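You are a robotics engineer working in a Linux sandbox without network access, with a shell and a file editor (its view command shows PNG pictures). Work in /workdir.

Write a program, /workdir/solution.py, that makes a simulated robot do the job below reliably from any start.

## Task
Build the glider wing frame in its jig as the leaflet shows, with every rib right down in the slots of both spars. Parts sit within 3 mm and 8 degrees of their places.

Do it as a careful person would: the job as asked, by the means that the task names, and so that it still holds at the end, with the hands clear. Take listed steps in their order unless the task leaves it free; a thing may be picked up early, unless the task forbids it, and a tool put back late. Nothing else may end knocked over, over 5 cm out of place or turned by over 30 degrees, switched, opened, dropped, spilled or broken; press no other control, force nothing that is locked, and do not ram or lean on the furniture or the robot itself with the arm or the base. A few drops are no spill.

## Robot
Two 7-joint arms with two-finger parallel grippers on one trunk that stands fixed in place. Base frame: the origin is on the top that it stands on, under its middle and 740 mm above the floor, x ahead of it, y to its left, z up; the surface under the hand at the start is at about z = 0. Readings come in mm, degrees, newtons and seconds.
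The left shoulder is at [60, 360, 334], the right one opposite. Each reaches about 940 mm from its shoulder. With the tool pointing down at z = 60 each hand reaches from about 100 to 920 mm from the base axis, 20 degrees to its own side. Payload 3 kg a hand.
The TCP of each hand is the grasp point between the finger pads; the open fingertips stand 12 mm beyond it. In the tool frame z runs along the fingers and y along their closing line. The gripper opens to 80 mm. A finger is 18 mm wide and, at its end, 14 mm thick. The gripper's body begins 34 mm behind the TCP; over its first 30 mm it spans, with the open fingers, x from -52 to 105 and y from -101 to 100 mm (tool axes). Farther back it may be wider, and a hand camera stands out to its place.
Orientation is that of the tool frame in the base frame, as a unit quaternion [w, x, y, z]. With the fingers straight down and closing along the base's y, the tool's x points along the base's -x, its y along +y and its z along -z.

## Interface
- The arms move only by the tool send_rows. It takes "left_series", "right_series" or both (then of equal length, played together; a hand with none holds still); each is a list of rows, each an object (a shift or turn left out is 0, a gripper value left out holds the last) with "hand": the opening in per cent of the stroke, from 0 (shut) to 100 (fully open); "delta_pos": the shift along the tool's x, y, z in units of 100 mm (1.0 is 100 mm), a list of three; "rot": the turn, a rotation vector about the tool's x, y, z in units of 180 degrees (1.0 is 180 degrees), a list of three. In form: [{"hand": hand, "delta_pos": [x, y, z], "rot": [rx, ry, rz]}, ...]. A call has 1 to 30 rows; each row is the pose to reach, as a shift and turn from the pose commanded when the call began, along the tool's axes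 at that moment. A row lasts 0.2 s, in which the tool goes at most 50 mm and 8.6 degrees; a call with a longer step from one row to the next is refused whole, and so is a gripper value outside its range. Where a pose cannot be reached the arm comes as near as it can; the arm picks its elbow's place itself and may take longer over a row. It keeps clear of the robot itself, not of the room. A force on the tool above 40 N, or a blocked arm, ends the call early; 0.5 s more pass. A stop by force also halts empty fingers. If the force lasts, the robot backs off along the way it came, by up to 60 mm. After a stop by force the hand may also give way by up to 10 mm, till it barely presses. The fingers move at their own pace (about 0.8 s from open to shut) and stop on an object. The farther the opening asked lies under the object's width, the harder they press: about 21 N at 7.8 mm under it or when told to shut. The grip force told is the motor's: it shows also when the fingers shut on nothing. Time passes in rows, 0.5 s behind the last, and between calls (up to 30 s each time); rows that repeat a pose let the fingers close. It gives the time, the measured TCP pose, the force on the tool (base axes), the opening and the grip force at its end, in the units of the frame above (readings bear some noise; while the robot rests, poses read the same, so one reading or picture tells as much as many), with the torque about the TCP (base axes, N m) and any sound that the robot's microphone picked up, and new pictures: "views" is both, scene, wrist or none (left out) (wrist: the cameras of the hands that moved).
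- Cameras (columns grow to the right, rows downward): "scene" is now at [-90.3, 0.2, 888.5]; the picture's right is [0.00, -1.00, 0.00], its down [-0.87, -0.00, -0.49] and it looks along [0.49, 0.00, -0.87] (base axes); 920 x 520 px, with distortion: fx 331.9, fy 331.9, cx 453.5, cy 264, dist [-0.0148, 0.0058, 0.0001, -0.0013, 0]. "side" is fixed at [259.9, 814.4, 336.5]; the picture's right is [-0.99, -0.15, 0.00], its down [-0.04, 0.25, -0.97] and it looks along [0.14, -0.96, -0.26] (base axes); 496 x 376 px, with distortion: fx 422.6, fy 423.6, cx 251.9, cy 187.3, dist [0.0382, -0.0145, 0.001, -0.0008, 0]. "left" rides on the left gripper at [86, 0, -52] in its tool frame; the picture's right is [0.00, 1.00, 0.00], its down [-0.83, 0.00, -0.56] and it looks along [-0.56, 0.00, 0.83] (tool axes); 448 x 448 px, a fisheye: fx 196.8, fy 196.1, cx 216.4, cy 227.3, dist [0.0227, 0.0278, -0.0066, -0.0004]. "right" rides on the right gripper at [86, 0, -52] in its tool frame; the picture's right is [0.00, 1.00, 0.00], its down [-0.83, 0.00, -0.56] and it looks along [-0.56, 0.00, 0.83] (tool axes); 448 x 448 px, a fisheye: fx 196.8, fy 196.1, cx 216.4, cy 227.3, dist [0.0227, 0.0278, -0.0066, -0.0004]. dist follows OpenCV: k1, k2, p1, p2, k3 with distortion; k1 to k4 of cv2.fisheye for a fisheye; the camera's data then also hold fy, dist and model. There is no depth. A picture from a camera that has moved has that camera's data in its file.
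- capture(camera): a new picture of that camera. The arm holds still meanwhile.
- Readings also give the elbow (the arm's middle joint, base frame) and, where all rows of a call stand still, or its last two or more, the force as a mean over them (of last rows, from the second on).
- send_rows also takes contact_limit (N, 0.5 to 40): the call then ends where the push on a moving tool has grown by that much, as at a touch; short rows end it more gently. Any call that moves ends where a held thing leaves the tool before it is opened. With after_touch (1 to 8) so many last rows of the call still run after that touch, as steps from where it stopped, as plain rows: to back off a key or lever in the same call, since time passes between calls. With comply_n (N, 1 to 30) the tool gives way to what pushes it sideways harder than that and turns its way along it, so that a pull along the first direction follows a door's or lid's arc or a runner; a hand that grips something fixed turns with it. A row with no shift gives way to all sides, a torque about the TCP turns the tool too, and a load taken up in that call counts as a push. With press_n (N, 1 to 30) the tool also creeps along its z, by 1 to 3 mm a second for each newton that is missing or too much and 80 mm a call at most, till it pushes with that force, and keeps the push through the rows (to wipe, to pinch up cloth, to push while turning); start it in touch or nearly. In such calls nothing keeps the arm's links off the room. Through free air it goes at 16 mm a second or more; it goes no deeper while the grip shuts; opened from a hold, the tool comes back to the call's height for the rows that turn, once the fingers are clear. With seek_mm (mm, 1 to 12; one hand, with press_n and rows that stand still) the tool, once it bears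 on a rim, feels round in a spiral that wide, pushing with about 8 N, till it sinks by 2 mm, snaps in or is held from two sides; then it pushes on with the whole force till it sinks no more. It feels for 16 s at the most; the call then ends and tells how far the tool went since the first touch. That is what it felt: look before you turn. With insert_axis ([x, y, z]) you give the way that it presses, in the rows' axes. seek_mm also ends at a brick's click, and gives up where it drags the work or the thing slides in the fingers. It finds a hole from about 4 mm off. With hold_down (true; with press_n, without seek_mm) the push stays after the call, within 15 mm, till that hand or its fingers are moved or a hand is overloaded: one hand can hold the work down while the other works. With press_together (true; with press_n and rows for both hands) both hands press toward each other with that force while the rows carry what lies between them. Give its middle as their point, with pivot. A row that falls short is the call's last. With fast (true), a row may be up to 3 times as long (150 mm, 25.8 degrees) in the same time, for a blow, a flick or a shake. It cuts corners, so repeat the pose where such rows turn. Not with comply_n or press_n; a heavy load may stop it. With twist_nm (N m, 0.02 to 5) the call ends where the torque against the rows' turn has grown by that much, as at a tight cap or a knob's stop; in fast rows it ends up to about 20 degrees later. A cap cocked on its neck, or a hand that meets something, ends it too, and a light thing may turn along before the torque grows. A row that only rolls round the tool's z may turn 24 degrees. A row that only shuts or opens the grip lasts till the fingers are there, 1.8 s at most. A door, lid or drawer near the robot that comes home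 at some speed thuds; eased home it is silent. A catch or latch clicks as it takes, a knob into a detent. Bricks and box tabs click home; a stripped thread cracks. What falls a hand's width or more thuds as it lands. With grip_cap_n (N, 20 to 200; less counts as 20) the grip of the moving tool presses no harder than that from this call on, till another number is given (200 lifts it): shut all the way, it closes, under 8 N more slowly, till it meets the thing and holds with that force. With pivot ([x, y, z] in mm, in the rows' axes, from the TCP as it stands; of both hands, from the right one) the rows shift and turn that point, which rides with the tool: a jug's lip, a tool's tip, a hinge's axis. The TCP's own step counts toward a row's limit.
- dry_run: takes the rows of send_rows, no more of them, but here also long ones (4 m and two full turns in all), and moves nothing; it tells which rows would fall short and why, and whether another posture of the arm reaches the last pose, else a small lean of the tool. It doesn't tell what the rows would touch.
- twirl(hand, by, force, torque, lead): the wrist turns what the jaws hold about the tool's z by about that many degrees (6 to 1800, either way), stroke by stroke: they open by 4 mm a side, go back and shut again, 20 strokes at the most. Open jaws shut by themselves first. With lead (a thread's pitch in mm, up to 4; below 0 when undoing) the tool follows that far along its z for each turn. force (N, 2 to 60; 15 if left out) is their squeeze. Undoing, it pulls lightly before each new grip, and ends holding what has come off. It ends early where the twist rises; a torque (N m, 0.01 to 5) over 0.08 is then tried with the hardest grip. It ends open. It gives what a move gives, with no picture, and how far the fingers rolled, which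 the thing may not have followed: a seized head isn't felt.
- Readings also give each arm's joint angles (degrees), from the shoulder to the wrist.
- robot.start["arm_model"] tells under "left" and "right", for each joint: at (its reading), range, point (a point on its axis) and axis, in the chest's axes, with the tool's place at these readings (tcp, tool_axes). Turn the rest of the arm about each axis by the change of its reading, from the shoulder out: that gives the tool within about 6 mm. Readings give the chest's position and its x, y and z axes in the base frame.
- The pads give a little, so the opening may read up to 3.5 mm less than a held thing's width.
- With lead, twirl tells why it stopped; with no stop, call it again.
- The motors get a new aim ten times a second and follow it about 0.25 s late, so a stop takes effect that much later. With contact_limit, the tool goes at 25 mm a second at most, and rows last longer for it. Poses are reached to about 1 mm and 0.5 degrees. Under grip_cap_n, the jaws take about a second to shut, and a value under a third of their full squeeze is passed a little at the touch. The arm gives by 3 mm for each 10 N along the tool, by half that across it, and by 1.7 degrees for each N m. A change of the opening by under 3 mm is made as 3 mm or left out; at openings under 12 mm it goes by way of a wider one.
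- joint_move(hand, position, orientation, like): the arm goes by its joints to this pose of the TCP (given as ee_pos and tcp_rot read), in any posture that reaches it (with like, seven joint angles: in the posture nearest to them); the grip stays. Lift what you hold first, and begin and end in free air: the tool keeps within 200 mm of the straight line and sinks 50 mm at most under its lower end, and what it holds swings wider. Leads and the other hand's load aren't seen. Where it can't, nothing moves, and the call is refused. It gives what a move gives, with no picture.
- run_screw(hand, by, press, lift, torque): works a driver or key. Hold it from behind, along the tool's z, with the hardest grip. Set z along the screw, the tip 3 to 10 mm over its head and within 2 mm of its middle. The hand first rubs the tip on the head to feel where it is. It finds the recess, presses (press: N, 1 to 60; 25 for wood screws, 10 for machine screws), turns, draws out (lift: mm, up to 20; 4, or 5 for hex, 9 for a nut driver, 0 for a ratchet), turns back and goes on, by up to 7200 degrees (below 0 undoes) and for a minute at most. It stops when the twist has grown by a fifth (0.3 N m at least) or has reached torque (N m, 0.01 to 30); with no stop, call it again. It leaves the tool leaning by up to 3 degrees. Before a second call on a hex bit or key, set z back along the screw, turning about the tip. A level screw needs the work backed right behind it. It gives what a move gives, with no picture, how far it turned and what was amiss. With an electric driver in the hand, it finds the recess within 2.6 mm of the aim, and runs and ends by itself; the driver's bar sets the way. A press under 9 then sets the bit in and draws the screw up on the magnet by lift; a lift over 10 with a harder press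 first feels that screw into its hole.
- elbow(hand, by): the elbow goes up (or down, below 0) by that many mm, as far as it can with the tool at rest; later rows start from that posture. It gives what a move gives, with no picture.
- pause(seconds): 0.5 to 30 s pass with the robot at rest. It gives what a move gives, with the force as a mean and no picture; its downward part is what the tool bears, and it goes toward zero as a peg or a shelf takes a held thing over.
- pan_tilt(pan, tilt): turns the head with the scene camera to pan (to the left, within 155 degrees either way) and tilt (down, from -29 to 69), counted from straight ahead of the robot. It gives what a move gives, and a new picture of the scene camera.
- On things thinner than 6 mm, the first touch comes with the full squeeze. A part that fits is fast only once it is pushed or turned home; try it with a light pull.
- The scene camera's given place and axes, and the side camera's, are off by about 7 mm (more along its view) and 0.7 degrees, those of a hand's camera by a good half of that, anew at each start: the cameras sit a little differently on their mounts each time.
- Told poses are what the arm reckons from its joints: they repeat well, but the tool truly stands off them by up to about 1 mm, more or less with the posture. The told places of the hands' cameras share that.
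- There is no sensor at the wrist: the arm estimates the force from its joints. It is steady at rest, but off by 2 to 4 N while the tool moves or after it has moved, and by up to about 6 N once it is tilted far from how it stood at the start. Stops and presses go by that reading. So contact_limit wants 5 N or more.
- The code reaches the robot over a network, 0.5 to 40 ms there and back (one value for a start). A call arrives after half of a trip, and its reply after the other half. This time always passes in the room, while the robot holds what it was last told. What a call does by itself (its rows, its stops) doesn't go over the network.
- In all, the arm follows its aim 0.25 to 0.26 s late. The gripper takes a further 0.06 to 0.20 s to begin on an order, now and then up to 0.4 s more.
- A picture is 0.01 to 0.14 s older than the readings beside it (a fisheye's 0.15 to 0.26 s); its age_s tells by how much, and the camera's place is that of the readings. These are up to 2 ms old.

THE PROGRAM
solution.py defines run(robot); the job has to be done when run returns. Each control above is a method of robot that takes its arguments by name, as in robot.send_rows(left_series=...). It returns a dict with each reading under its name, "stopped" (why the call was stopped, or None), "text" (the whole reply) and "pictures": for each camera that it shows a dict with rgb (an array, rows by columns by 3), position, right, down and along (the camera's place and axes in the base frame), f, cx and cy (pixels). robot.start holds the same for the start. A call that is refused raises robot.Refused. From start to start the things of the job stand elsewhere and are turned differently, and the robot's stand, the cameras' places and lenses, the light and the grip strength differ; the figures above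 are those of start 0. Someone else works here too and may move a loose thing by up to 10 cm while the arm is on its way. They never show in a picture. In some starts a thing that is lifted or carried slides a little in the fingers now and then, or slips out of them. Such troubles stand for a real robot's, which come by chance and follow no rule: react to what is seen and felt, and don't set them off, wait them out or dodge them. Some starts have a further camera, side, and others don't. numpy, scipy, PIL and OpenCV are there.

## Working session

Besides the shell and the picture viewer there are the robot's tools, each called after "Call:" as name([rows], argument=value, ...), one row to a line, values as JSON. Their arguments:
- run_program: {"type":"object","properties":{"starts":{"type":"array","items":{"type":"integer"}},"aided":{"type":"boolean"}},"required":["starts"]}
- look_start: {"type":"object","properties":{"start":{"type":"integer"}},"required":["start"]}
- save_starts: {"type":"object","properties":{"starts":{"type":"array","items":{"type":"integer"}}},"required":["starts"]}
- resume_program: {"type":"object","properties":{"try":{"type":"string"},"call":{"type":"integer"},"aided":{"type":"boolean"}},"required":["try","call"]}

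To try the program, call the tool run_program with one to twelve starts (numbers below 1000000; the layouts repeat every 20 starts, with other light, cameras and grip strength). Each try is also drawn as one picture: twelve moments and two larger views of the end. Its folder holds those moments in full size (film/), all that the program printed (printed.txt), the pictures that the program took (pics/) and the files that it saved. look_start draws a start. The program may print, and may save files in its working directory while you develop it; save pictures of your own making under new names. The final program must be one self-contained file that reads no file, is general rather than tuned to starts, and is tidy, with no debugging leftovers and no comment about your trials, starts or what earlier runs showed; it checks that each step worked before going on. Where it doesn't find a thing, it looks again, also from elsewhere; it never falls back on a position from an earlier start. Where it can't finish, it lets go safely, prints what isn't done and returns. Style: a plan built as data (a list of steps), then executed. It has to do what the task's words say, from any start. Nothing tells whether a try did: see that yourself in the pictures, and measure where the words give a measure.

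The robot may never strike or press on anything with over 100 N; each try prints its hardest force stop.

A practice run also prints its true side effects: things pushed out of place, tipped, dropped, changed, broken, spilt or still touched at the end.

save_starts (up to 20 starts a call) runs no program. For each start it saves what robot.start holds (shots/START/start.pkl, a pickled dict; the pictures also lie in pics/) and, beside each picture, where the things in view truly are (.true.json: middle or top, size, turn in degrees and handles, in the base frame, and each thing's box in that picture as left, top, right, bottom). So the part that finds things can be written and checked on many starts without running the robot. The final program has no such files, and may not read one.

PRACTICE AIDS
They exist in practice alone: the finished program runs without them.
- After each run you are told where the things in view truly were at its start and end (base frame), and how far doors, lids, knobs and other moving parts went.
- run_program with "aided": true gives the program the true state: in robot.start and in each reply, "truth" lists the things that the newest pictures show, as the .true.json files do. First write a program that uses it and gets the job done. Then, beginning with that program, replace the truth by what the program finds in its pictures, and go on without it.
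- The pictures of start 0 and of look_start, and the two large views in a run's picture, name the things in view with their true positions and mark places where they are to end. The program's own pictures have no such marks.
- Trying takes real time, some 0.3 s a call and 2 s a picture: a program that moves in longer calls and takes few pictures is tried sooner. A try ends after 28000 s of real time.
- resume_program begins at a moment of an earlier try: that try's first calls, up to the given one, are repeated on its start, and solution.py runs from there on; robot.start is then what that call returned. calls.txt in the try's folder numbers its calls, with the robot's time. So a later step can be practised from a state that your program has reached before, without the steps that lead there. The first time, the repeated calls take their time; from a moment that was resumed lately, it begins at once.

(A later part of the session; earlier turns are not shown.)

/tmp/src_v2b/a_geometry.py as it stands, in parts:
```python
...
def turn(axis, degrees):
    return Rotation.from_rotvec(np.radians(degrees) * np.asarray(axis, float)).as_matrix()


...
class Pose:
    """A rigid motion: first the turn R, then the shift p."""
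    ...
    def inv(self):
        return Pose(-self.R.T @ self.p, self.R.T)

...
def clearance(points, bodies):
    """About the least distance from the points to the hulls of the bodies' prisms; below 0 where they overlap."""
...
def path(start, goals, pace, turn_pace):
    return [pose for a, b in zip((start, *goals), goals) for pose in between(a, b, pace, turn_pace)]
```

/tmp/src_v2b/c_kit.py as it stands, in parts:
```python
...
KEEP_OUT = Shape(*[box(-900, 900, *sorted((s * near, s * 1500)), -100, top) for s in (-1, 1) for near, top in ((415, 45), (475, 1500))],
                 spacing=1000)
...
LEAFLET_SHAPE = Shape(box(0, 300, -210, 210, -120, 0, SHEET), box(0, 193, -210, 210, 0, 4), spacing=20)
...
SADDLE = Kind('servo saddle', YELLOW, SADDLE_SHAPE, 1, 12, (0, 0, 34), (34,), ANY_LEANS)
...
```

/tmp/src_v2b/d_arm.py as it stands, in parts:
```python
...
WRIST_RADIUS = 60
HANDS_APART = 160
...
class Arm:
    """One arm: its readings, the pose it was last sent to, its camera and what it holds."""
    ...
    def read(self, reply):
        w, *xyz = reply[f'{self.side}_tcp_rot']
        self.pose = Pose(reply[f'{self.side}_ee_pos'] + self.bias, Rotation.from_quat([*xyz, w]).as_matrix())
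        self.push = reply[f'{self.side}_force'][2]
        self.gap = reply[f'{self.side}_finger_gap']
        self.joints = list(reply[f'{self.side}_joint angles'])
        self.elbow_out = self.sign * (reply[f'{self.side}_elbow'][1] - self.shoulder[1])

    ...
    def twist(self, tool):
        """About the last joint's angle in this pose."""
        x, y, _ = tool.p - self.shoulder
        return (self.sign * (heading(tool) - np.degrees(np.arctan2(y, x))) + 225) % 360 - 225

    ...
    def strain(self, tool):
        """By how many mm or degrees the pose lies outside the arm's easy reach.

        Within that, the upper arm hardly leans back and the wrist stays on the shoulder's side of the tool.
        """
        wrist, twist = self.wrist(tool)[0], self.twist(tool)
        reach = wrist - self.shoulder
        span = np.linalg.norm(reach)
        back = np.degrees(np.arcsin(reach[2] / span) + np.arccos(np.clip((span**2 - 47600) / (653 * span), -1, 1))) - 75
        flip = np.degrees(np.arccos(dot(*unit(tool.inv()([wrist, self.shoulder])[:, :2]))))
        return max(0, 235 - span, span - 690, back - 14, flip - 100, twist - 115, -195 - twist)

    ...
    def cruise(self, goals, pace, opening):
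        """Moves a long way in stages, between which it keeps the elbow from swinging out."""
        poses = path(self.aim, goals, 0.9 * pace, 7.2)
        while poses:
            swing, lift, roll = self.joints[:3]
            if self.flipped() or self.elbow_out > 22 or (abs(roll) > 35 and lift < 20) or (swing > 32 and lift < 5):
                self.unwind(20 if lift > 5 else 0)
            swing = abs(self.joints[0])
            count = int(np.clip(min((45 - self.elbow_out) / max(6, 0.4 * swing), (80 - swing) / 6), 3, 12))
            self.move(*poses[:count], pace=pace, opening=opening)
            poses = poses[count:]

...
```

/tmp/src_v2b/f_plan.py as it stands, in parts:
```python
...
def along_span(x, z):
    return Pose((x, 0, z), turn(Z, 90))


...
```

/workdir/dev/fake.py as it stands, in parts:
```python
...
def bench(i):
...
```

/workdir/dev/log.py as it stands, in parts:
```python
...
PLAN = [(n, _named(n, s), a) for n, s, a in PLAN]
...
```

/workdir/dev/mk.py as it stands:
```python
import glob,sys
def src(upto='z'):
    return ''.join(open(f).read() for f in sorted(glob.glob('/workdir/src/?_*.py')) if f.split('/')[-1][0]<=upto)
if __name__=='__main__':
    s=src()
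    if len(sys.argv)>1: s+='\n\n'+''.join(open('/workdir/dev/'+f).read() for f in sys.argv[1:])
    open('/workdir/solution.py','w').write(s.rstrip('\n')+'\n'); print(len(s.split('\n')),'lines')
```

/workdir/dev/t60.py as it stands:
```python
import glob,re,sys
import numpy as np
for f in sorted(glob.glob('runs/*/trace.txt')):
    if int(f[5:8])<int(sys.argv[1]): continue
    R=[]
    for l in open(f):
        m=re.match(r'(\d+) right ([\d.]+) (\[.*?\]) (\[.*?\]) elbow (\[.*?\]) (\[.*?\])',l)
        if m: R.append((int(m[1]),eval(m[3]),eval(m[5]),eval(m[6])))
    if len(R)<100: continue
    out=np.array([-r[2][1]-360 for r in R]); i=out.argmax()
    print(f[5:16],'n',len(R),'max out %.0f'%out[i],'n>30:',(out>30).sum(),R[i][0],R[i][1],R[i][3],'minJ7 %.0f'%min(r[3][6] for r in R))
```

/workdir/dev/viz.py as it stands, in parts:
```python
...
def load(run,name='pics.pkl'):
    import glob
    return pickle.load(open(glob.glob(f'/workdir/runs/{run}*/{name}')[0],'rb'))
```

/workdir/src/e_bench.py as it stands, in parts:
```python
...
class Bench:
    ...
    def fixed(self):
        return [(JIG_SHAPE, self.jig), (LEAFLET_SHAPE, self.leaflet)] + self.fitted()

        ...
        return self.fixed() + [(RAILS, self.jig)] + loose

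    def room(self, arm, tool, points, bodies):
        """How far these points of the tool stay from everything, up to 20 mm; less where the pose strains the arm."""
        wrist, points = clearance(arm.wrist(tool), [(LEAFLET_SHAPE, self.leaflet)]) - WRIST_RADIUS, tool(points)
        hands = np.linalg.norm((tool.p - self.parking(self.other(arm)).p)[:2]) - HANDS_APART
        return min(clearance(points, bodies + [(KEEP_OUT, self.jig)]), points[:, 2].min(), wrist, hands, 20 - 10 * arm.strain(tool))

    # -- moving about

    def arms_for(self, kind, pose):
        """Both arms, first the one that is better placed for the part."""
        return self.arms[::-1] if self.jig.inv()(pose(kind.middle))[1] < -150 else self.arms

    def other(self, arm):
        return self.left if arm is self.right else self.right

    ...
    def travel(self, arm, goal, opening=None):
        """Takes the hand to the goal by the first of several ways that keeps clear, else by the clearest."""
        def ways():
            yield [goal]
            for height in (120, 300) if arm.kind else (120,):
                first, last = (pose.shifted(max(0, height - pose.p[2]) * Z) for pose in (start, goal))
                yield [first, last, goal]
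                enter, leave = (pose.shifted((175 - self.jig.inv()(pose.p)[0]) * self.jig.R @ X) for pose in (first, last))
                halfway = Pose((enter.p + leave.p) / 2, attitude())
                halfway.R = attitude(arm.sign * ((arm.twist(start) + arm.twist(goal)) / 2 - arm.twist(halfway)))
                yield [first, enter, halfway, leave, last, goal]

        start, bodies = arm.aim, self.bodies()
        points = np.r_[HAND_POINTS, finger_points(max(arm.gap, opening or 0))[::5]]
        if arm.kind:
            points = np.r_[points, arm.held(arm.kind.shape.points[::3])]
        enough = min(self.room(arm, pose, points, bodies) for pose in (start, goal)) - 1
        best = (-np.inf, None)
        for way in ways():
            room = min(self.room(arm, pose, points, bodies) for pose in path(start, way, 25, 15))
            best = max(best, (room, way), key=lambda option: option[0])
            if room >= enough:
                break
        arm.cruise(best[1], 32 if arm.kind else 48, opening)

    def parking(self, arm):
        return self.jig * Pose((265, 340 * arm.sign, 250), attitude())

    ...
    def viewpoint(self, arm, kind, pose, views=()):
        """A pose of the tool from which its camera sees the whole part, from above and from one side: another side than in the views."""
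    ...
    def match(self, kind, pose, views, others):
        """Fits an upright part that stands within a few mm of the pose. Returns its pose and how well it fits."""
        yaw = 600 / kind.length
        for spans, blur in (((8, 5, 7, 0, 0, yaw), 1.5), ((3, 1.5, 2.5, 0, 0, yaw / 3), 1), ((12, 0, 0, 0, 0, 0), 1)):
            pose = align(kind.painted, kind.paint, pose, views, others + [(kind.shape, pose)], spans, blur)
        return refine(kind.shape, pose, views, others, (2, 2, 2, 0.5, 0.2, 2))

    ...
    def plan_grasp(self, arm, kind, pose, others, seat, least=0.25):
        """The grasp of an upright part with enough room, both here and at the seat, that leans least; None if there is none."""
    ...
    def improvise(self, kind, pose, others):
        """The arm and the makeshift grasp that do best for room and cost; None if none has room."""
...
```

```bash
cd /workdir && ls runs | tail -20; python dev/t60.py 60 | cut -c1-200; awk '$1>=800 && $1<=830' runs/092_start25/trace.txt | cut -c1-220
```

```text
084_start44
085_start44
086_start24
086_start25
086_start32
086_start37
086_start44
086_start48
087_start24
088_start44
089_start24
090_start44
091_start48
092_start24
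092_start25
092_start32
092_start37
092_start44
092_start48
093_start48
069_start67 n 309 max out 31 n>30: 1 412 [520.8, -395.6, 259.4] [25.5, -10.4, -29.7, 140.5, -6.6, 48.7, 0.5] minJ7 -149
069_start76 n 507 max out 27 n>30: 0 518 [518.8, -398.5, 259.8] [20.9, -10.3, -25.4, 140.7, -5.9, 48.9, -0.2] minJ7 -89
075_start16 n 424 max out 25 n>30: 0 863 [427.9, -375.1, 253.4] [8.1, -25.8, -11.0, 157.2, -6.2, 48.4, -4.4] minJ7 -179
075_start56 n 307 max out 28 n>30: 0 574 [519.6, -395.8, 259.5] [22.3, -10.2, -26.5, 140.5, -5.8, 49.1, 0.1] minJ7 -89
075_start76 n 297 max out 28 n>30: 0 588 [502.5, -358.3, 246.6] [25.4, -11.8, -25.2, 144.2, -6.6, 47.4, 5.5] minJ7 -90
077_start16 n 2106 max out 25 n>30: 0 655 [497.9, -362.2, 245.6] [21.0, -12.0, -21.3, 144.9, -5.8, 47.7, 4.2] minJ7 -41
078_start16 n 263 max out 26 n>30: 0 228 [496.8, -363.7, 246.0] [21.4, -12.3, -21.9, 145.0, -6.1, 47.8, 4.3] minJ7 -32
079_start16 n 201 max out 28 n>30: 0 332 [518.5, -396.5, 259.0] [22.0, -10.5, -26.4, 141.0, -6.3, 48.5, 0.2] minJ7 -34
080_start16 n 483 max out 41 n>30: 5 499 [403.8, -338.8, 25.8] [-15.4, 21.4, 7.4, 146.9, -135.6, 1.6, -47.0] minJ7 -209
080_start42 n 291 max out 37 n>30: 3 206 [337.6, -449.5, 37.8] [-14.1, 9.2, -3.6, 164.6, -10.4, 19.8, -7.2] minJ7 -101
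080_start44 n 588 max out 29 n>30: 0 266 [519.6, -395.7, 259.2] [22.9, -10.3, -27.1, 140.7, -6.3, 48.7, 0.2] minJ7 -154
080_start45 n 304 max out 25 n>30: 0 576 [519.6, -396.8, 260.0] [18.7, -10.1, -23.2, 140.7, -5.1, 48.7, -0.9] minJ7 -148
080_start47 n 306 max out 27 n>30: 0 580 [519.1, -395.4, 259.5] [21.4, -10.3, -25.6, 140.7, -5.9, 48.8, 0.0] minJ7 -88
080_start48 n 401 max out 28 n>30: 0 211 [338.1, -450.8, 38.5] [-4.7, 9.3, -11.9, 164.6, -5.8, 19.8, -10.9] minJ7 -158
084_start44 n 151 max out 16 n>30: 0 76 [520.0, -396.4, 259.3] [10.5, -9.6, -14.9, 140.8, -3.3, 48.2, -2.0] minJ7 -2
086_start24 n 425 max out 31 n>30: 1 615 [517.9, -396.3, 260.0] [24.7, -10.8, -29.0, 140.8, -7.1, 49.1, 1.1] minJ7 -163
086_start25 n 286 max out 29 n>30: 0 559 [518.5, -395.5, 259.8] [22.6, -10.5, -26.9, 140.7, -6.0, 48.9, 0.1] minJ7 -149
086_start32 n 320 max out 27 n>30: 0 616 [519.8, -395.8, 259.1] [21.6, -10.0, -26.0, 140.4, -5.3, 49.1, -0.7] minJ7 -89
086_start37 n 278 max out 26 n>30: 0 455 [518.5, -396.9, 259.9] [20.3, -10.3, -24.7, 140.7, -5.5, 49.0, -0.4] minJ7 -90
086_start44 n 438 max out 29 n>30: 0 304 [519.5, -395.2, 258.4] [22.8, -10.3, -27.1, 140.8, -5.9, 48.5, 0.0] minJ7 -148
086_start48 n 284 max out 28 n>30: 0 200 [338.5, -450.3, 38.0] [-5.2, 9.4, -11.3, 164.6, -5.5, 19.8, -11.0] minJ7 -160
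092_start24 n 372 max out 26 n>30: 0 470 [518.2, -395.4, 260.6] [19.7, -10.4, -24.0, 140.8, -5.2, 49.0, -0.6] minJ7 -153
092_start25 n 392 max out 49 n>30: 5 817 [544.5, -401.9, 104.0] [-28.8, 14.3, 20.3, 147.7, -13.1, 6.5, -183.9] minJ7 -210
092_start32 n 288 max out 27 n>30: 0 577 [519.2, -395.3, 259.1] [21.9, -10.2, -26.1, 140.7, -5.8, 48.8, 0.1] minJ7 -88
092_start37 n 345 max out 23 n>30: 0 857 [511.3, -357.8, 244.7] [25.6, -9.8, -25.1, 142.4, -6.2, 47.8, 0.8] minJ7 -89
092_start44 n 289 max out 23 n>30: 0 449 [519.3, -396.2, 259.6] [17.7, -9.9, -22.1, 140.6, -4.8, 48.9, -0.9] minJ7 -157
092_start48 n 299 max out 29 n>30: 0 646 [518.3, -446.9, 259.6] [15.6, -9.2, -26.1, 139.6, -5.5, 49.0, -6.3] minJ7 -158
093_start48 n 112 max out 100 n>30: 7 122 [468.7, -373.9, 120.2] [-87.4, 14.4, 72.0, 157.7, -58.3, 9.1, -150.1] minJ7 -210
800 left 1058.8 [277.1, -53.3, 93.3] [-0.001, 0.707, 0.707, 0.002] elbow [183.0, 251.9, 617.1] [24.8, 16.8, 34.1, 142.8, -23.1, 25.1, -11.1] [-0.6, 1.9, -1.4] 13.0
801 left 1061.5 [274.0, -53.2, 97.1] [-0.086, 0.239, 0.967, 0.001] elbow [178.0, 246.0, 615.9] [29.6, 16.6, 30.0, 139.3, -2.3, 33.3, 33.4] [0.2, 1.4, 0.6] 13.0
802 left 1062.8 [272.7, -52.8, 98.7] [-0.122, 0.0, 0.993, -0.001] elbow [176.1, 246.0, 617.0] [30.4, 16.2, 28.7, 139.4, 7.8, 33.9, 51.8] [0.5, 2.4, 2.2] 13.0
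803 left 1063.8 [272.9, -52.7, 98.8] [-0.123, 0.001, 0.992, -0.001] elbow [176.1, 246.0, 617.0] [30.3, 16.2, 28.7, 139.4, 7.8, 33.9, 51.6] [-0.2, 1.5, 2.1] 13.0
804 left 1066.2 [452.5, 193.5, 215.9] [-0.034, 0.002, 0.999, 0.0] elbow [87.1, 337.0, 658.9] [10.1, -8.9, 12.6, 146.7, 4.8, 45.6, 18.8] [-0.1, 1.3, 0.3] 13.0
805 left 1067.3 [520.4, 285.1, 258.4] [-0.002, 0.002, 1.0, 0.002] elbow [96.1, 349.8, 658.0] [3.8, -8.2, 5.4, 139.6, 0.9, 48.7, 8.4] [-1.2, 1.5, -0.5] 13.0
806 left 1068.4 [520.2, 284.8, 259.3] [-0.001, 0.001, 1.0, 0.002] elbow [93.8, 342.0, 658.1] [-5.4, -8.5, 14.6, 139.6, 2.5, 48.8, 7.3] [-0.9, 2.4, -0.4] 13.0
807 right 1071.0 [519.2, -395.3, 259.5] [0.002, -0.001, 1.0, 0.0] elbow [89.9, -365.0, 659.1] [-1.9, -9.4, -2.5, 141.0, -0.5, 48.2, -4.1] [0.7, -0.4, 1.7] 0.0
808 right 1073.2 [428.6, -394.9, 248.8] [0.001, -0.125, 0.992, -0.001] elbow [3.1, -367.0, 656.0] [-0.3, -24.6, -5.3, 157.3, -3.2, 47.2, -17.4] [0.3, -0.8, 0.7] 34.1
809 right 1074.9 [429.0, -396.7, 217.4] [-0.001, -0.477, 0.879, 0.002] elbow [26.0, -383.1, 658.1] [6.8, -20.7, -13.4, 158.9, -6.9, 41.7, -57.6] [0.2, -0.1, 0.8] 34.1
810 right 1075.9 [428.9, -396.6, 217.4] [-0.001, -0.476, 0.88, 0.002] elbow [27.0, -365.0, 659.2] [-1.6, -20.3, -4.4, 159.0, -2.1, 41.5, -60.9] [0.2, -0.1, 0.8] 34.1
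811 right 1077.7 [428.9, -398.4, 184.8] [-0.001, 0.762, -0.648, 0.008] elbow [52.9, -377.0, 660.0] [4.8, -15.8, -11.7, 161.0, -6.5, 33.8, -100.3] [0.4, -0.4, 1.0] 34.1
812 right 1079.0 [428.9, -398.7, 165.1] [-0.005, 0.892, -0.45, 0.048] elbow [65.8, -382.1, 660.0] [7.6, -13.6, -15.5, 164.5, -12.4, 23.7, -123.1] [0.4, 0.6, 0.4] 34.1
813 right 1080.0 [429.1, -398.7, 165.3] [-0.004, 0.891, -0.451, 0.048] elbow [67.1, -366.0, 659.9] [-2.7, -13.3, -3.8, 164.6, -5.9, 23.4, -127.4] [0.6, 0.3, 0.1] 34.1
814 right 1081.7 [428.4, -400.0, 135.0] [-0.005, 0.989, -0.112, 0.101] elbow [100.9, -377.0, 658.0] [6.6, -7.3, -15.1, 168.5, -7.4, 7.2, -168.4] [-0.4, -0.8, 1.0] 34.1
815 right 1084.0 [467.7, -400.5, 121.1] [-0.01, 0.99, 0.064, 0.121] elbow [147.1, -390.1, 647.1] [104.9, -3.8, -111.4, 162.5, 5.0, 2.6, -199.4] [-0.6, 0.2, 0.4] 34.1
816 right 1089.4 [467.4, -400.5, 120.8] [-0.008, 0.991, 0.063, 0.119] elbow [149.9, -371.0, 648.0] [-44.6, 1.9, 41.9, 161.8, 19.8, 3.5, -209.9] [0.0, -1.3, 1.5] 34.1
817 right 1090.8 [544.5, -401.9, 104.0] [-0.005, 0.991, 0.063, 0.114] elbow [208.2, -409.2, 621.0] [-28.8, 14.3, 20.3, 147.7, -13.1, 6.5, -183.9] [-0.4, 0.1, 0.4] 34.1
818 right 1091.8 [544.4, -401.4, 103.9] [-0.005, 0.992, 0.062, 0.114] elbow [209.8, -394.2, 621.9] [-20.0, 13.6, 13.7, 148.0, -1.7, 6.1, -192.5] [-0.7, 0.2, 0.1] 34.1
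819 right 1093.0 [467.5, -402.2, 120.1] [-0.005, 0.991, 0.062, 0.116] elbow [151.1, -369.0, 648.1] [-30.3, 1.8, 27.5, 161.6, 19.5, 3.9, -209.5] [0.5, -0.2, 1.4] 34.1
820 right 1095.2 [467.2, -401.3, 120.7] [-0.002, 0.992, 0.063, 0.112] elbow [144.9, -406.0, 645.9] [-82.0, 5.5, 70.3, 161.6, -18.8, 4.4, -181.0] [0.4, 0.3, 1.3] 34.1
821 right 1098.0 [467.0, -401.7, 121.1] [-0.003, 0.992, 0.064, 0.112] elbow [149.0, -367.1, 648.0] [-23.3, 1.4, 20.2, 161.7, 17.5, 4.5, -207.8] [-0.6, 0.7, 1.2] 34.1
822 right 1100.5 [467.4, -400.1, 121.5] [0.001, 0.992, 0.066, 0.112] elbow [143.9, -407.0, 645.9] [-83.4, 5.4, 71.6, 161.4, -20.9, 4.8, -179.3] [1.0, -0.9, 0.4] 34.1
823 right 1103.4 [467.8, -400.2, 121.9] [0.003, 0.992, 0.067, 0.109] elbow [148.0, -366.9, 648.0] [-20.1, 1.2, 16.4, 161.7, 12.6, 4.8, -204.0] [0.6, -0.2, 0.0] 34.1
824 right 1105.1 [428.9, -400.2, 132.0] [0.002, 0.994, -0.052, 0.101] elbow [107.0, -363.9, 656.9] [-6.9, -6.4, 1.4, 168.5, 3.7, 6.3, -183.2] [1.0, 0.3, 1.1] 34.1
825 right 1106.9 [428.6, -398.6, 160.6] [0.001, 0.916, -0.396, 0.054] elbow [73.0, -347.0, 660.2] [-16.0, -12.8, 11.6, 165.1, 1.3, 21.7, -139.0] [-0.4, 0.1, -0.6] 34.1
826 right 1109.2 [428.4, -397.3, 206.1] [0.001, -0.582, 0.813, 0.0] elbow [40.8, -320.8, 658.1] [-24.0, -19.8, 19.8, 159.6, 10.5, 39.6, -84.6] [1.0, -0.9, -0.4] 34.1
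827 right 1111.3 [428.9, -395.3, 248.4] [0.0, -0.124, 0.992, 0.0] elbow [13.9, -282.1, 647.8] [-33.1, -27.4, 28.8, 156.7, 17.1, 49.0, -32.7] [0.4, -0.2, 0.1] 34.1
828 right 1113.0 [519.4, -394.2, 258.8] [0.0, -0.002, 1.0, 0.0] elbow [94.0, -326.0, 657.2] [-40.1, -11.3, 35.6, 140.7, 8.7, 48.9, -11.0] [-1.9, -0.3, 0.2] 34.1
829 right 1115.1 [518.7, -394.7, 259.1] [0.0, -0.002, 1.0, -0.001] elbow [88.9, -371.9, 659.0] [6.0, -9.5, -10.2, 140.9, -2.3, 48.5, -2.7] [-0.4, 0.3, -0.3] 34.1
```

```bash
cd /workdir && ls dev | tr '\n' ' '; ls shots | tr '\n' ' '; cat dev/t56.py 2>/dev/null | head -60; cat shots/4/pics/*scene.true.json | head -c 2500
```

```text
base.py cal0.py calibs.pkl cc.py colstat.py core.py dv.py e20.py e24.py e28.py fake.py he0L.pkl he0left.pkl he0right.pkl lib0.py lib1.py log.py mk.py o_76.py o_76b.py o_data.py o_deep.py o_drop.py o_elbow.py o_err.py o_first.py o_hand.py o_jam.py o_once.py o_rack.py o_sad.py o_seq.py o_slide.py o_w_regrip.py o_w_same.py o_w_x.py poses048.pkl prof.py prof2.py res.py t1.py t10.py t11.py t12.py t13.py t14.py t15.py t16.py t17.py t18.py t19.py t2.py t20.py t21.py t22.py t23.py t24.py t25.py t26.py t27.py t28.py t29.py t3.py t30.py t31.py t32.py t33.py t34.py t35.py t36.py t37.py t38.py t39.py t4.py t40.py t41.py t42.py t43.py t44.py t45.py t46.py t47.py t48.py t49.py t5.py t50.py t51.py t52.py t53.py t54.py t55.py t56.py t57.py t58.py t59.py t6.py t60.py t7.py t8.py t9.py t_find.py t_sad.py tr.py viz.py vz.py x1.py xp.py 0 1 10 11 12 13 14 15 16 17 18 19 2 3 4 5 6 7 8 9 import glob,re,collections
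import numpy as np
rows=[]
for f in sorted(glob.glob('runs/0[4-7]*/log.txt')):
    L=open(f).read().split('\n')
    groups=collections.OrderedDict()
    for l in L:
        m=re.match(r' *([\d.]+) +refine (.*?) v \[(\d+)\] \[(.*?)\]\[(.*?)\] step.* share ([\d.]+)',l)
        if m and m[2]!='frame': groups.setdefault((m[1],m[2],m[3]),[]).append((np.array(m[4].split(),float),float(m[6]),float(m[5].split()[2])))
    for (t,k,v),g in groups.items():
        if len(g)<3: continue
        g=[x for x in g if x[0][2]<13]
        if not g: continue
        best=max(g,key=lambda x:x[1])
        riv=[x for x in g if abs(x[0][2]-best[0][2])>3.5 and np.linalg.norm(x[0]-best[0])<40]
        r=max(riv,key=lambda x:x[1]) if riv else None
        rows.append((k,f[5:17],t,best,r))
by=collections.defaultdict(list)
for k,f,t,b,r in rows: by[k].append((f,t,b,r))
for k,l in by.items():
    z=np.array([b[0][2] for _,_,b,_ in l]); m=np.array([b[1]-(r[1] if r else 0) for _,_,b,r in l])
    print(k,len(l),'z pct',np.percentile(z,[0,2,10,50,90,98,100]).round(1),'margin pct',np.percentile(m,[0,2,10,25,50]).round(2))
    for f,t,b,r in l:
        if b[1]>0.5 and (abs(b[0][2]-np.median(z))>2.5 or (r and b[1]-r[1]<0.05)): print('    ',f,t,b[0],b[1],r and (r[0],r[1]))
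{"time_s": 0.0, "things": [{"name": "main spar", "centre": [521.0, -55.0, 20.0], "size": [340.0, 5.0, 20.0], "yaw": -90.0, "tilt": 0, "foot_top_z": [10.0, 30.0], "box": [371, 239, 510, 258]}, {"name": "rear spar", "centre": [485.0, -55.0, 17.0], "size": [340.0, 5.0, 14.0], "yaw": -90.0, "tilt": 0, "foot_top_z": [10.0, 24.0], "box": [371, 252, 513, 271]}, {"name": "wing rib", "centre": [367.0, 290.0, 22.0], "size": [6.0, 160.0, 27.0], "yaw": -90.0, "tilt": 0, "foot_top_z": [8.0, 35.0], "box": [287, 290, 299, 355]}, {"name": "wing rib", "centre": [375.0, 245.0, 24.0], "size": [6.0, 200.0, 31.0], "yaw": -90.0, "tilt": 0, "foot_top_z": [8.0, 39.0], "box": [308, 278, 318, 358]}, {"name": "wing rib", "centre": [371.0, 200.0, 23.0], "size": [6.0, 180.0, 29.0], "yaw": -90.0, "tilt": 0, "foot_top_z": [8.0, 37.0], "box": [330, 281, 337, 353]}, {"name": "wing rib", "centre": [371.0, -310.0, 23.0], "size": [6.0, 180.0, 29.0], "yaw": -90.0, "tilt": 0, "foot_top_z": [8.0, 37.0], "box": [546, 262, 569, 328]}, {"name": "wing rib", "centre": [367.0, -355.0, 22.0], "size": [6.0, 160.0, 27.0], "yaw": -90.0, "tilt": 0, "foot_top_z": [8.0, 35.0], "box": [566, 264, 588, 324]}, {"name": "wing rib", "centre": [375.0, -400.0, 24.0], "size": [6.0, 200.0, 31.0], "yaw": -90.0, "tilt": 0, "foot_top_z": [8.0, 39.0], "box": [581, 253, 610, 327]}, {"name": "carbon tube", "centre": [449.0, -55.0, 14.0], "size": [340.0, 8.0, 8.0], "yaw": -90.0, "tilt": 0, "foot_top_z": [10.0, 18.0], "box": [372, 266, 515, 284]}, {"name": "servo saddle", "centre": [674.0, -320.0, 20.0], "size": [52.0, 40.0, 40.0], "yaw": 94.0, "tilt": 0, "foot_top_z": [0.0, 40.0], "box": [527, 187, 546, 205]}, {"name": "leaflet", "centre": [645.0, -64.0, 133.0], "size": [420.0, 193.0, 265.0], "yaw": -88.0, "tilt": 0, "foot_top_z": [0.0, 265.0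], "box": [342, 118, 528, 252]}, {"name": "balsa carton", "centre": [500.0, 420.0, 30.0], "size": [400.0, 110.0, 60.0], "yaw": 0.0, "tilt": 0, "foot_top_z": [0.0, 60.0], "box": [191, 197, 277, 360]}]}
```

```bash
cd /workdir && cat dev/t_sad.py dev/fake.py | head -90; python - <<'E'
import json,glob
for s in range(20):
    T=json.load(open(glob.glob(f'shots/{s}/pics/*scene.true.json')[0]))['things']
    g=lambda n:[(t['centre'],t['yaw']) for t in T if n in t['name']]
    print(s,g('saddle'),g('leaflet'),g('main'))
E
```

```text
from fake import *
rng=np.random.default_rng(0)
b,T=bench(0); b.seated=[(a['kind'],a['seat']) for n,f,a in PLAN if 'kind' in a and a['kind'] is not SADDLE]; b.right.gap=34
from collections import Counter
C=Counter()
def take(arm,kind,g,play): arm.held=g.held; b.g=g
b.take=take; b.set_down=lambda arm,pose: None
for i in range(150):
    p=b.leaflet((rng.uniform(-60,135),-rng.uniform(245,345),0)); pose=Pose(p,turn(Z,rng.uniform(0,180)))
    g=b.plan_grasp(b.right,SADDLE,pose,b.fixed(),along_span(62,0)); e=None
    if not g:
        t=time.time()
        try: e=b.set_aside(b.right,SADDLE,pose,b.fixed(),along_span(62,0))
        except Trouble: pass
        print(b.leaflet.inv()(p),round(pose.yaw),e and (pose.to(e)[5].round(),e.p-pose.p,P(b.g.tool*Pose(R=turn(Y,180)))),'%.1fs'%(time.time()-t))
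    try: v=b.viewpoint(b.right,SADDLE,pose)
    except Trouble: v=None; print('no view',b.leaflet.inv()(p),round(pose.yaw))
    C[bool(g),bool(e),bool(v)]+=1
print(C)
import sys,pickle,json,time; sys.path.insert(0,'/workdir/dev')
import mk
exec(mk.src('f'))
np.set_printoptions(suppress=True,precision=1,linewidth=200)
def P(pose): return '%s%s' % (pose.p.round(1), np.degrees(Rotation.from_matrix(pose.R).as_euler('xyz')).round(1))
class R0: pass
def bench(i):
    r=R0(); r.start=pickle.load(open(f'/workdir/shots/{i}/start.pkl','rb')); b=Bench(r)
    T={}
    for c in ('left','right','side','scene'):
        try: T.update({t['name']:t for t in json.load(open(f'/workdir/shots/{i}/pics/000_{c}.true.json'))['things']})
        except FileNotFoundError: pass
    b.jig=Pose((255,T['main spar']['centre'][1],9)); l=T['leaflet']; Rl=turn(Z,l['yaw']+90)
    b.leaflet=Pose(np.array(l['centre'])-Rl@[96.5,0,133],Rl)
    return b,T
0 [([614.0, -390.0, 20.0], -166.0)] [([649.0, -71.0, 133.0], -90.0)] [([521.0, -55.0, 20.0], -90.0)]
1 [([642.0, -339.0, 20.0], 123.0)] [([650.0, -47.0, 133.0], -91.0)] [([521.0, -55.0, 20.0], -90.0)]
2 [([582.0, -460.0, 20.0], -132.0)] [([644.0, -97.0, 133.0], -91.0)] [([521.0, -105.0, 20.0], -90.0)]
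3 [([651.0, -336.0, 20.0], 78.0)] [([644.0, -28.0, 133.0], -92.0)] [([521.0, -55.0, 20.0], -90.0)]
4 [([674.0, -320.0, 20.0], 94.0)] [([645.0, -64.0, 133.0], -88.0)] [([521.0, -55.0, 20.0], -90.0)]
5 [([674.0, -343.0, 20.0], -62.0)] [([642.0, -67.0, 133.0], -89.0)] [([521.0, -55.0, 20.0], -90.0)]
6 [([548.0, -368.0, 20.0], 46.0)] [([652.0, -93.0, 133.0], -91.0)] [([521.0, -55.0, 20.0], -90.0)]
7 [([548.0, -330.0, 20.0], 124.0)] [([639.0, -59.0, 133.0], -89.0)] [([521.0, -55.0, 20.0], -90.0)]
8 [([624.0, -374.0, 20.0], -41.0)] [([637.0, -94.0, 133.0], -91.0)] [([521.0, -105.0, 20.0], -90.0)]
9 [([610.0, -389.0, 20.0], -179.0)] [([647.0, -55.0, 133.0], -90.0)] [([521.0, -55.0, 20.0], -90.0)]
10 [([674.0, -317.0, 20.0], 159.0)] [([641.0, -30.0, 133.0], -90.0)] [([521.0, -55.0, 20.0], -90.0)]
11 [([626.0, -336.0, 20.0], -71.0)] [([651.0, -62.0, 133.0], -90.0)] [([521.0, -55.0, 20.0], -90.0)]
12 [([617.0, -383.0, 20.0], 124.0)] [([642.0, -68.0, 133.0], -90.0)] [([521.0, -55.0, 20.0], -90.0)]
13 [([632.0, -327.0, 20.0], 85.0)] [([647.0, -55.0, 133.0], -90.0)] [([521.0, -55.0, 20.0], -90.0)]
14 [([611.0, -416.0, 20.0], -13.0)] [([647.0, -105.0, 133.0], -90.0)] [([521.0, -105.0, 20.0], -90.0)]
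15 [([640.0, -330.0, 20.0], 147.0)] [([647.0, -55.0, 133.0], -90.0)] [([521.0, -55.0, 20.0], -90.0)]
16 [([446.0, -261.0, 20.0], 1.0)] [([647.0, -55.0, 133.0], -90.0)] [([521.0, -55.0, 20.0], -90.0)]
17 [([569.0, -339.0, 20.0], -18.0)] [([651.0, -70.0, 133.0], -91.0)] [([521.0, -55.0, 20.0], -90.0)]
18 [([538.0, -351.0, 20.0], -55.0)] [([651.0, -70.0, 133.0], -91.0)] [([521.0, -55.0, 20.0], -90.0)]
19 [([625.0, -228.0, 20.0], 13.0)] [([647.0, 44.0, 133.0], -90.0)] [([521.0, -55.0, 20.0], -90.0)]
```

```bash
cd /workdir && cat > dev/t61.py <<'E'
from fake import *
from collections import Counter
from multiprocessing import Pool
old=Arm.strain
def mk_strain(L):
    return lambda self,tool: max(old(self,tool), L-self.twist(tool))
def job(i):
    rng=np.random.default_rng(i); b,T=bench(i%20)
    b.seated=[(a['kind'],a['seat']) for n,f,a in PLAN if 'kind' in a and a['kind'] is not SADDLE]; b.right.gap=34
    s=T['servo saddle']; p=np.array(s['centre'])*(1,1,0); yaw=s['yaw']
    if i>=20:
        for _ in range(100):
            a=rng.uniform(0,6.28); q=p+rng.uniform(0,100)*np.array([np.cos(a),np.sin(a),0]); y=yaw+rng.uniform(-90,90)
            pose=Pose(q,turn(Z,y))
            if clearance(pose(SADDLE.shape.points)+Z,b.fixed())>12 and abs(b.jig.inv()(q)[1])<380: break
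        p,yaw=q,y
    pose=Pose(p,turn(Z,yaw)); out=[]
    for L in (-195,-175,-165,-155):
        Arm.strain=mk_strain(L)
        g=b.plan_grasp(b.right,SADDLE,pose,b.fixed(),along_span(62,0))
        im=None if g else b.improvise(SADDLE,pose,b.fixed())
        try: v=b.viewpoint(b.right,SADDLE,pose)
        except Trouble: v=None
        out.append((g and round(b.right.twist(g.tool)), im and round(im[0].twist(im[1].tool)), v and round(b.right.twist(v))))
    return i,b.leaflet.inv()(p).round(),round(yaw),out
if __name__=='__main__':
    R=Pool(4).map(job,range(int(sys.argv[1])))
    for r in R:
        if r[0]<20 or len(set(r[3]))>1: print(*r)
    for k in range(4): print(Counter((o[k][0] is not None,o[k][1] is not None,o[k][2] is not None) for *_,o in R))
E
nproc; cd dev && time python t61.py 160
```

```text
2
0 [  62. -319.    0.] -166 [(-32, None, 73), (-32, None, 73), (-32, None, 73), (-32, None, 73)]
1 [  94. -292.    0.] 123 [(-121, None, 9), (-121, None, 9), (-121, None, 9), (-121, None, 9)]
2 [  41. -364.    0.] -132 [(-59, None, 31), (-59, None, 31), (-59, None, 31), (-59, None, 31)]
3 [ 114. -308.    0.] 78 [(-76, None, 55), (-76, None, 55), (-76, None, 55), (-76, None, 55)]
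4 [ 117. -257.    0.] 94 [(-90, None, 82), (-90, None, 82), (-90, None, 82), (-90, None, 82)]
5 [ 124. -277.    0.] -62 [(-101, None, 13), (-101, None, 13), (-101, None, 13), (-101, None, 13)]
6 [  -3. -277.    0.] 46 [(-47, None, -76), (-47, None, -76), (-47, None, -76), (-47, None, -76)]
7 [   1. -269.    0.] 124 [(75, None, -30), (75, None, -30), (75, None, -30), (75, None, -30)]
8 [  88. -280.    0.] -41 [(-112, None, -141), (-112, None, -141), (-112, None, -141), (-112, None, -141)]
9 [  60. -334.    0.] -179 [(-4, None, -50), (-4, None, -50), (-4, None, -50), (-4, None, -50)]
10 [ 130. -287.    0.] 159 [(None, -66, -159), (None, -66, -159), (None, -66, -159), (None, -66, 19)]
11 [  72. -274.    0.] -71 [(-107, None, 23), (-107, None, 23), (-107, None, 23), (-107, None, 23)]
12 [  72. -315.    0.] 124 [(54, None, -36), (54, None, -36), (54, None, -36), (54, None, -36)]
13 [  82. -272.    0.] 85 [(-82, None, 48), (-82, None, 48), (-82, None, 48), (-82, None, 48)]
14 [  60. -311.    0.] -13 [(35, None, -41), (35, None, -41), (35, None, -41), (35, None, -41)]
15 [  90. -275.    0.] 147 [(-116, None, -145), (-116, None, -145), (-116, None, -145), (-116, None, -145)]
16 [-104. -206.    0.] 1 [(13, None, -59), (13, None, -59), (13, None, -59), (13, None, -59)]
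17 [  19. -270.    0.] -18 [(-8, None, -68), (-8, None, -68), (-8, None, -68), (-8, None, -68)]
18 [ -12. -283.    0.] -55 [(71, None, -34), (71, None, -34), (71, None, -34), (71, None, -34)]
19 [  74. -272.    0.] 13 [(-28, None, 34), (-28, None, 34), (-28, None, 34), (-28, None, 34)]
33 [  28. -252.    0.] 158 [(None, -63, -156), (None, -63, -156), (None, -63, -156), (None, -63, -61)]
34 [ 148. -309.    0.] -59 [(-126, None, -174), (-126, None, -174), (-126, None, 53), (-126, None, 53)]
91 [  54. -283.    0.] -10 [(None, -78, -175), (None, -78, -77), (None, -78, -77), (None, -78, -77)]
100 [ 155. -293.    0.] -149 [(None, None, -171), (None, None, -171), (None, None, 54), (None, None, 54)]
102 [  71. -314.    0.] -74 [(-112, None, -157), (-112, None, -157), (-112, None, -157), (-112, None, 64)]
123 [ 112. -313.    0.] 28 [(-41, None, -165), (-41, None, -165), (-41, None, -165), (-41, None, 64)]
125 [ 152. -317.    0.] -82 [(-100, None, -193), (-100, None, -98), (-100, None, -98), (-100, None, -98)]
132 [ 122. -252.    0.] 168 [(None, None, -170), (None, None, -170), (None, None, 50), (None, None, 50)]
Counter({(True, False, True): 143, (False, True, True): 10, (False, False, True): 7})
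Counter({(True, False, True): 143, (False, True, True): 10, (False, False, True): 7})
Counter({(True, False, True): 143, (False, True, True): 10, (False, False, True): 7})
Counter({(True, False, True): 143, (False, True, True): 10, (False, False, True): 7})
real	6m46.958s
user	13m12.253s
sys	0m0.362s
```

```bash
cd /workdir && cp -r src /tmp/src_v2c && python - <<'E'
import re
p='src/d_arm.py'; s=open(p).read()
s=s.replace("""        Within that, the upper arm hardly leans back and the wrist stays on the shoulder's side of the tool.
""","""        Within that, the upper arm hardly leans back, the wrist stays on the shoulder's side of the tool,
        and the last joint keeps well off its stops, near which the arm would swing its elbow about.
""")
s=s.replace("twist - 115, -195 - twist)","twist - 115, -150 - twist)")
s=s.replace("np.clip(min((45 - self.elbow_out) / max(6, 0.4 * swing), (80 - swing) / 6), 3, 12)","np.clip(min((40 - self.elbow_out) / max(6, 0.4 * swing), (80 - swing) / 6), 2, 12)")
open(p,'w').write(s)
p='src/e_bench.py'; s=open(p).read()
old=s[s.index("    def room(self, arm, tool, points, bodies):"):s.index("    # -- moving about")]
new='''    def margins(self, arm, tool, points, bodies):
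        """How far these points of the tool stay from everything, in mm; and the arm's ease in that pose, which is 20 at best."""
        wrist, points = clearance(arm.wrist(tool), [(LEAFLET_SHAPE, self.leaflet)]) - WRIST_RADIUS, tool(points)
        hands = np.linalg.norm((tool.p - self.parking(self.other(arm)).p)[:2]) - HANDS_APART
        free = min(clearance(points, bodies + [(KEEP_OUT, self.jig)]), points[:, 2].min(), wrist, hands)
        return np.array([free, 20 - 10 * arm.strain(tool)])

    def room(self, arm, tool, points, bodies):
        return self.margins(arm, tool, points, bodies).min()

'''
s=s.replace(old,new)
old=s[s.index("        enough = min(self.room(arm, pose, points, bodies) for pose in (start, goal)) - 1"):s.index("        arm.cruise(best[1]")]
new='''        ends = np.minimum(*(self.margins(arm, pose, points, bodies) for pose in (start, goal)))
        best, enough = (-np.inf, None), np.minimum(ends, max(ends.min(), 5)) - 1
        for way in ways():
            spare = np.min([self.margins(arm, pose, points, bodies) - enough for pose in path(start, way, 25, 15)])
            best = max(best, (spare, way), key=lambda option: option[0])
            if spare >= 0:
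                break
'''
s=s.replace(old,new)
open(p,'w').write(s)
E
diff -r /tmp/src_v2c src; python - <<'E'
import glob,re,pickle
import numpy as np
from scipy.spatial.transform import Rotation
for f in sorted(glob.glob('/workdir/runs/*/trace.txt')):
    if int(f[14:17])<60: continue
    for side,sg in (('left',1),('right',-1)):
        R=[]
        for l in open(f):
            m=re.match(r'(\d+) '+side+r' ([\d.]+) (\[.*?\]) (\[.*?\]) elbow (\[.*?\]) (\[.*?\])',l)
            if m:
                p=eval(m[3]); w,*x=eval(m[4]); M=Rotation.from_quat([*x,w]).as_matrix()
                h=np.degrees(np.arctan2(-M[0,1],M[1,1])); t=(sg*(h-np.degrees(np.arctan2(p[1]-360*sg,p[0]-60)))+225)%360-225
                R.append((t,int(m[1]),p,eval(m[6])))
        if not R: continue
        lo,hi=min(R),max(R)
        if lo[0]<-140: print(f[14:25],side,'lo %.0f'%lo[0],*lo[1:])
        if hi[0]>100: print(f[14:25],side,'hi %.0f'%hi[0],*hi[1:])
E
```

```text
diff -r /tmp/src_v2c/d_arm.py src/d_arm.py
79c79,80
<         Within that, the upper arm hardly leans back and the wrist stays on the shoulder's side of the tool.
---
>         Within that, the upper arm hardly leans back, the wrist stays on the shoulder's side of the tool,
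>         and the last joint keeps well off its stops, near which the arm would swing its elbow about.
86c87
<         return max(0, 235 - span, span - 690, back - 14, flip - 100, twist - 115, -195 - twist)
---
>         return max(0, 235 - span, span - 690, back - 14, flip - 100, twist - 115, -150 - twist)
121c122
<             count = int(np.clip(min((45 - self.elbow_out) / max(6, 0.4 * swing), (80 - swing) / 6), 3, 12))
---
>             count = int(np.clip(min((40 - self.elbow_out) / max(6, 0.4 * swing), (80 - swing) / 6), 2, 12))
diff -r /tmp/src_v2c/e_bench.py src/e_bench.py
80,81c80,81
<     def room(self, arm, tool, points, bodies):
<         """How far these points of the tool stay from everything, up to 20 mm; less where the pose strains the arm."""
---
>     def margins(self, arm, tool, points, bodies):
>         """How far these points of the tool stay from everything, in mm; and the arm's ease in that pose, which is 20 at best."""
84c84,88
<         return min(clearance(points, bodies + [(KEEP_OUT, self.jig)]), points[:, 2].min(), wrist, hands, 20 - 10 * arm.strain(tool))
---
>         free = min(clearance(points, bodies + [(KEEP_OUT, self.jig)]), points[:, 2].min(), wrist, hands)
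>         return np.array([free, 20 - 10 * arm.strain(tool)])
> 
>     def room(self, arm, tool, points, bodies):
>         return self.margins(arm, tool, points, bodies).min()
116,117c120,121
<         enough = min(self.room(arm, pose, points, bodies) for pose in (start, goal)) - 1
<         best = (-np.inf, None)
---
>         ends = np.minimum(*(self.margins(arm, pose, points, bodies) for pose in (start, goal)))
>         best, enough = (-np.inf, None), np.minimum(ends, max(ends.min(), 5)) - 1
119,121c123,125
<             room = min(self.room(arm, pose, points, bodies) for pose in path(start, way, 25, 15))
<             best = max(best, (room, way), key=lambda option: option[0])
<             if room >= enough:
---
>             spare = np.min([self.margins(arm, pose, points, bodies) - enough for pose in path(start, way, 25, 15)])
>             best = max(best, (spare, way), key=lambda option: option[0])
>             if spare >= 0:
068_start76 left lo -166 34 [559.3, 224.6, 142.2] [0.2, 12.9, 14.6, 134.1, -5.8, 33.3, -162.2]
068_start76 left hi 104 168 [541.4, 244.9, 123.1] [8.4, 12.2, 3.7, 139.2, 28.1, 28.5, 78.1]
069_start67 left hi 109 18 [327.8, -9.2, 99.0] [12.1, 14.6, 38.6, 146.2, 45.1, 21.7, 62.4]
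069_start67 right lo -152 763 [511.2, -352.2, 100.8] [-6.7, 10.5, 7.1, 146.8, -3.6, 22.7, -149.0]
069_start67 right hi 113 751 [581.9, -386.9, 119.9] [5.3, 16.4, -8.0, 132.9, 4.3, 31.3, 109.8]
069_start76 left hi 110 18 [322.0, -18.7, 99.3] [12.4, 15.3, 39.8, 145.8, 44.7, 20.8, 63.7]
069_start76 right hi 100 43 [325.9, -91.9, 100.4] [7.7, 3.8, 33.6, 156.5, 54.9, 28.6, 45.6]
075_start16 left lo -142 965 [386.2, 113.8, 105.1] [14.2, 5.6, 16.0, 154.9, -72.5, 11.4, -79.0]
075_start16 left hi 110 18 [326.1, -13.7, 99.1] [22.2, 13.5, 29.5, 145.3, 49.7, 23.2, 59.9]
075_start16 right lo -173 895 [571.8, -302.1, 112.7] [21.1, 16.8, -13.9, 134.2, 7.9, 30.1, -178.9]
075_start16 right hi 101 46 [325.3, -92.3, 98.4] [55.0, 3.6, -12.9, 156.1, 58.5, 30.3, 43.6]
075_start56 left hi 109 20 [323.3, -8.2, 99.8] [28.1, 12.1, 23.6, 145.8, 51.4, 25.0, 58.1]
075_start56 right hi 100 44 [325.3, -92.0, 99.4] [56.2, 3.5, -14.3, 156.1, 58.4, 30.7, 43.3]
075_start76 left hi 111 20 [322.4, -19.8, 98.9] [28.8, 13.3, 24.0, 144.6, 50.8, 24.1, 60.0]
075_start76 right hi 101 43 [325.8, -92.3, 100.4] [8.1, 3.6, 33.2, 156.6, 54.6, 28.6, 46.2]
080_start16 left lo -150 619 [382.7, 168.0, 75.3] [1.6, 10.0, 18.1, 156.2, -83.6, 7.6, -78.6]
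080_start16 left hi 110 18 [325.7, -13.5, 99.5] [22.0, 13.4, 29.8, 145.4, 49.3, 23.0, 60.4]
080_start16 right lo -174 395 [377.9, -338.2, 59.6] [5.2, 5.5, 3.5, 166.6, 35.1, 10.3, -204.0]
080_start16 right hi 100 46 [326.2, -92.3, 98.9] [55.9, 3.6, -14.0, 156.0, 58.5, 30.6, 43.3]
080_start42 left hi 112 17 [337.1, -55.3, 99.1] [18.2, 19.5, 35.0, 139.6, 38.9, 21.2, 70.0]
080_start44 left hi 109 17 [342.6, -23.7, 100.3] [11.2, 17.3, 38.7, 143.0, 38.7, 22.0, 67.4]
080_start44 right hi 100 43 [326.9, -91.9, 99.2] [10.0, 4.0, 31.1, 156.3, 54.8, 28.7, 45.2]
080_start45 left hi 108 17 [336.4, -17.7, 99.4] [11.3, 16.3, 39.0, 144.4, 40.9, 21.7, 65.0]
080_start45 right lo -149 750 [545.7, -349.7, 127.3] [-0.8, 10.5, 2.0, 140.4, -0.5, 29.1, -148.4]
080_start45 right hi 101 43 [324.5, -91.9, 99.1] [56.8, 3.4, -14.7, 156.2, 58.8, 30.4, 43.3]
080_start47 left hi 110 17 [331.4, -19.5, 100.1] [13.0, 15.7, 38.1, 144.7, 42.7, 21.5, 65.1]
080_start47 right hi 100 42 [325.9, -92.7, 99.3] [8.4, 3.9, 32.9, 156.5, 54.4, 28.4, 46.2]
080_start48 left hi 113 17 [325.7, -67.7, 99.3] [18.0, 20.4, 37.0, 139.4, 36.1, 20.0, 73.6]
080_start48 right lo -158 860 [508.9, -399.3, 101.8] [-6.3, 10.2, 1.2, 147.1, -0.3, 22.5, -157.9]
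086_start24 left hi 109 17 [335.8, -25.9, 99.2] [12.6, 17.1, 38.2, 143.3, 40.6, 22.1, 65.5]
086_start24 right lo -150 1008 [549.6, -346.1, 128.2] [-0.2, 10.9, 1.8, 139.5, -0.5, 29.7, -149.5]
086_start24 right hi 100 43 [326.2, -91.8, 99.2] [6.3, 4.1, 35.1, 156.5, 55.0, 27.9, 45.5]
086_start25 left hi 108 18 [346.4, -19.0, 98.7] [11.4, 17.2, 37.7, 143.0, 39.6, 22.3, 65.9]
086_start25 right lo -149 725 [547.3, -353.3, 125.9] [2.0, 10.9, -1.2, 139.9, 0.3, 29.3, -149.3]
086_start25 right hi 100 43 [325.7, -91.3, 98.9] [9.2, 4.0, 32.5, 156.6, 54.8, 27.8, 45.9]
086_start32 left hi 111 19 [314.5, -21.9, 99.2] [23.4, 13.5, 30.3, 145.4, 49.1, 22.7, 61.6]
086_start32 right hi 100 45 [325.2, -92.7, 99.7] [7.8, 3.7, 33.6, 156.7, 54.9, 28.4, 45.6]
086_start37 left hi 110 21 [320.7, -11.0, 100.4] [30.2, 11.9, 22.1, 145.8, 53.0, 24.7, 58.2]
086_start37 right hi 100 45 [325.4, -92.5, 98.8] [9.5, 3.9, 31.9, 156.6, 55.3, 28.2, 45.2]
086_start44 left hi 108 18 [342.1, -23.3, 99.0] [10.5, 17.6, 39.5, 143.2, 39.0, 21.3, 66.5]
086_start48 left hi 113 18 [325.5, -67.2, 99.2] [18.0, 20.3, 36.9, 139.4, 35.9, 20.2, 73.9]
086_start48 right lo -158 719 [511.7, -401.8, 101.9] [0.3, 10.6, -5.2, 146.3, 2.1, 23.2, -159.7]
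092_start24 left hi 109 18 [335.3, -26.3, 99.4] [13.0, 17.0, 37.8, 143.2, 40.3, 22.3, 65.9]
092_start24 right hi 101 45 [325.4, -91.7, 99.7] [56.4, 3.4, -14.3, 156.1, 58.1, 30.5, 44.0]
092_start25 left hi 108 18 [346.5, -18.5, 98.8] [11.0, 17.3, 38.0, 143.0, 39.7, 22.4, 65.7]
092_start25 right lo -193 823 [467.8, -400.2, 121.9] [-20.1, 1.2, 16.4, 161.7, 12.6, 4.8, -204.0]
092_start25 right hi 100 44 [326.0, -91.8, 98.9] [8.9, 4.0, 32.6, 156.6, 55.1, 28.0, 45.5]
092_start32 left hi 111 18 [314.7, -22.3, 98.8] [21.8, 13.8, 31.9, 145.5, 49.5, 22.0, 61.0]
092_start32 right hi 100 46 [325.6, -91.5, 99.1] [8.1, 3.9, 33.4, 156.5, 53.9, 28.1, 46.7]
092_start37 left hi 110 18 [320.3, -9.8, 100.5] [13.3, 13.7, 38.7, 147.0, 47.5, 21.1, 61.8]
092_start37 right hi 101 43 [325.4, -92.4, 99.3] [9.4, 3.8, 31.9, 156.5, 54.5, 28.6, 46.1]
092_start44 left hi 109 18 [342.2, -24.0, 99.6] [10.5, 17.5, 39.5, 143.1, 39.0, 21.6, 66.7]
092_start44 right hi 100 43 [325.8, -92.0, 99.4] [10.0, 3.8, 31.5, 156.5, 54.2, 28.4, 46.4]
092_start48 left hi 113 18 [325.7, -67.4, 99.1] [17.9, 20.4, 37.0, 139.3, 35.8, 20.2, 74.0]
092_start48 right lo -158 812 [511.3, -402.4, 100.9] [-7.2, 10.7, 1.7, 146.3, -0.2, 23.1, -158.2]
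093_start48 right lo -225 30 [317.2, -105.6, 118.1] [-19.8, -9.7, 70.4, 162.4, 24.2, 22.4, 118.2]
093_start48 right hi 135 31 [316.6, -105.9, 119.0] [-33.0, -44.7, 91.0, 157.3, 69.4, 48.3, 88.1]
```

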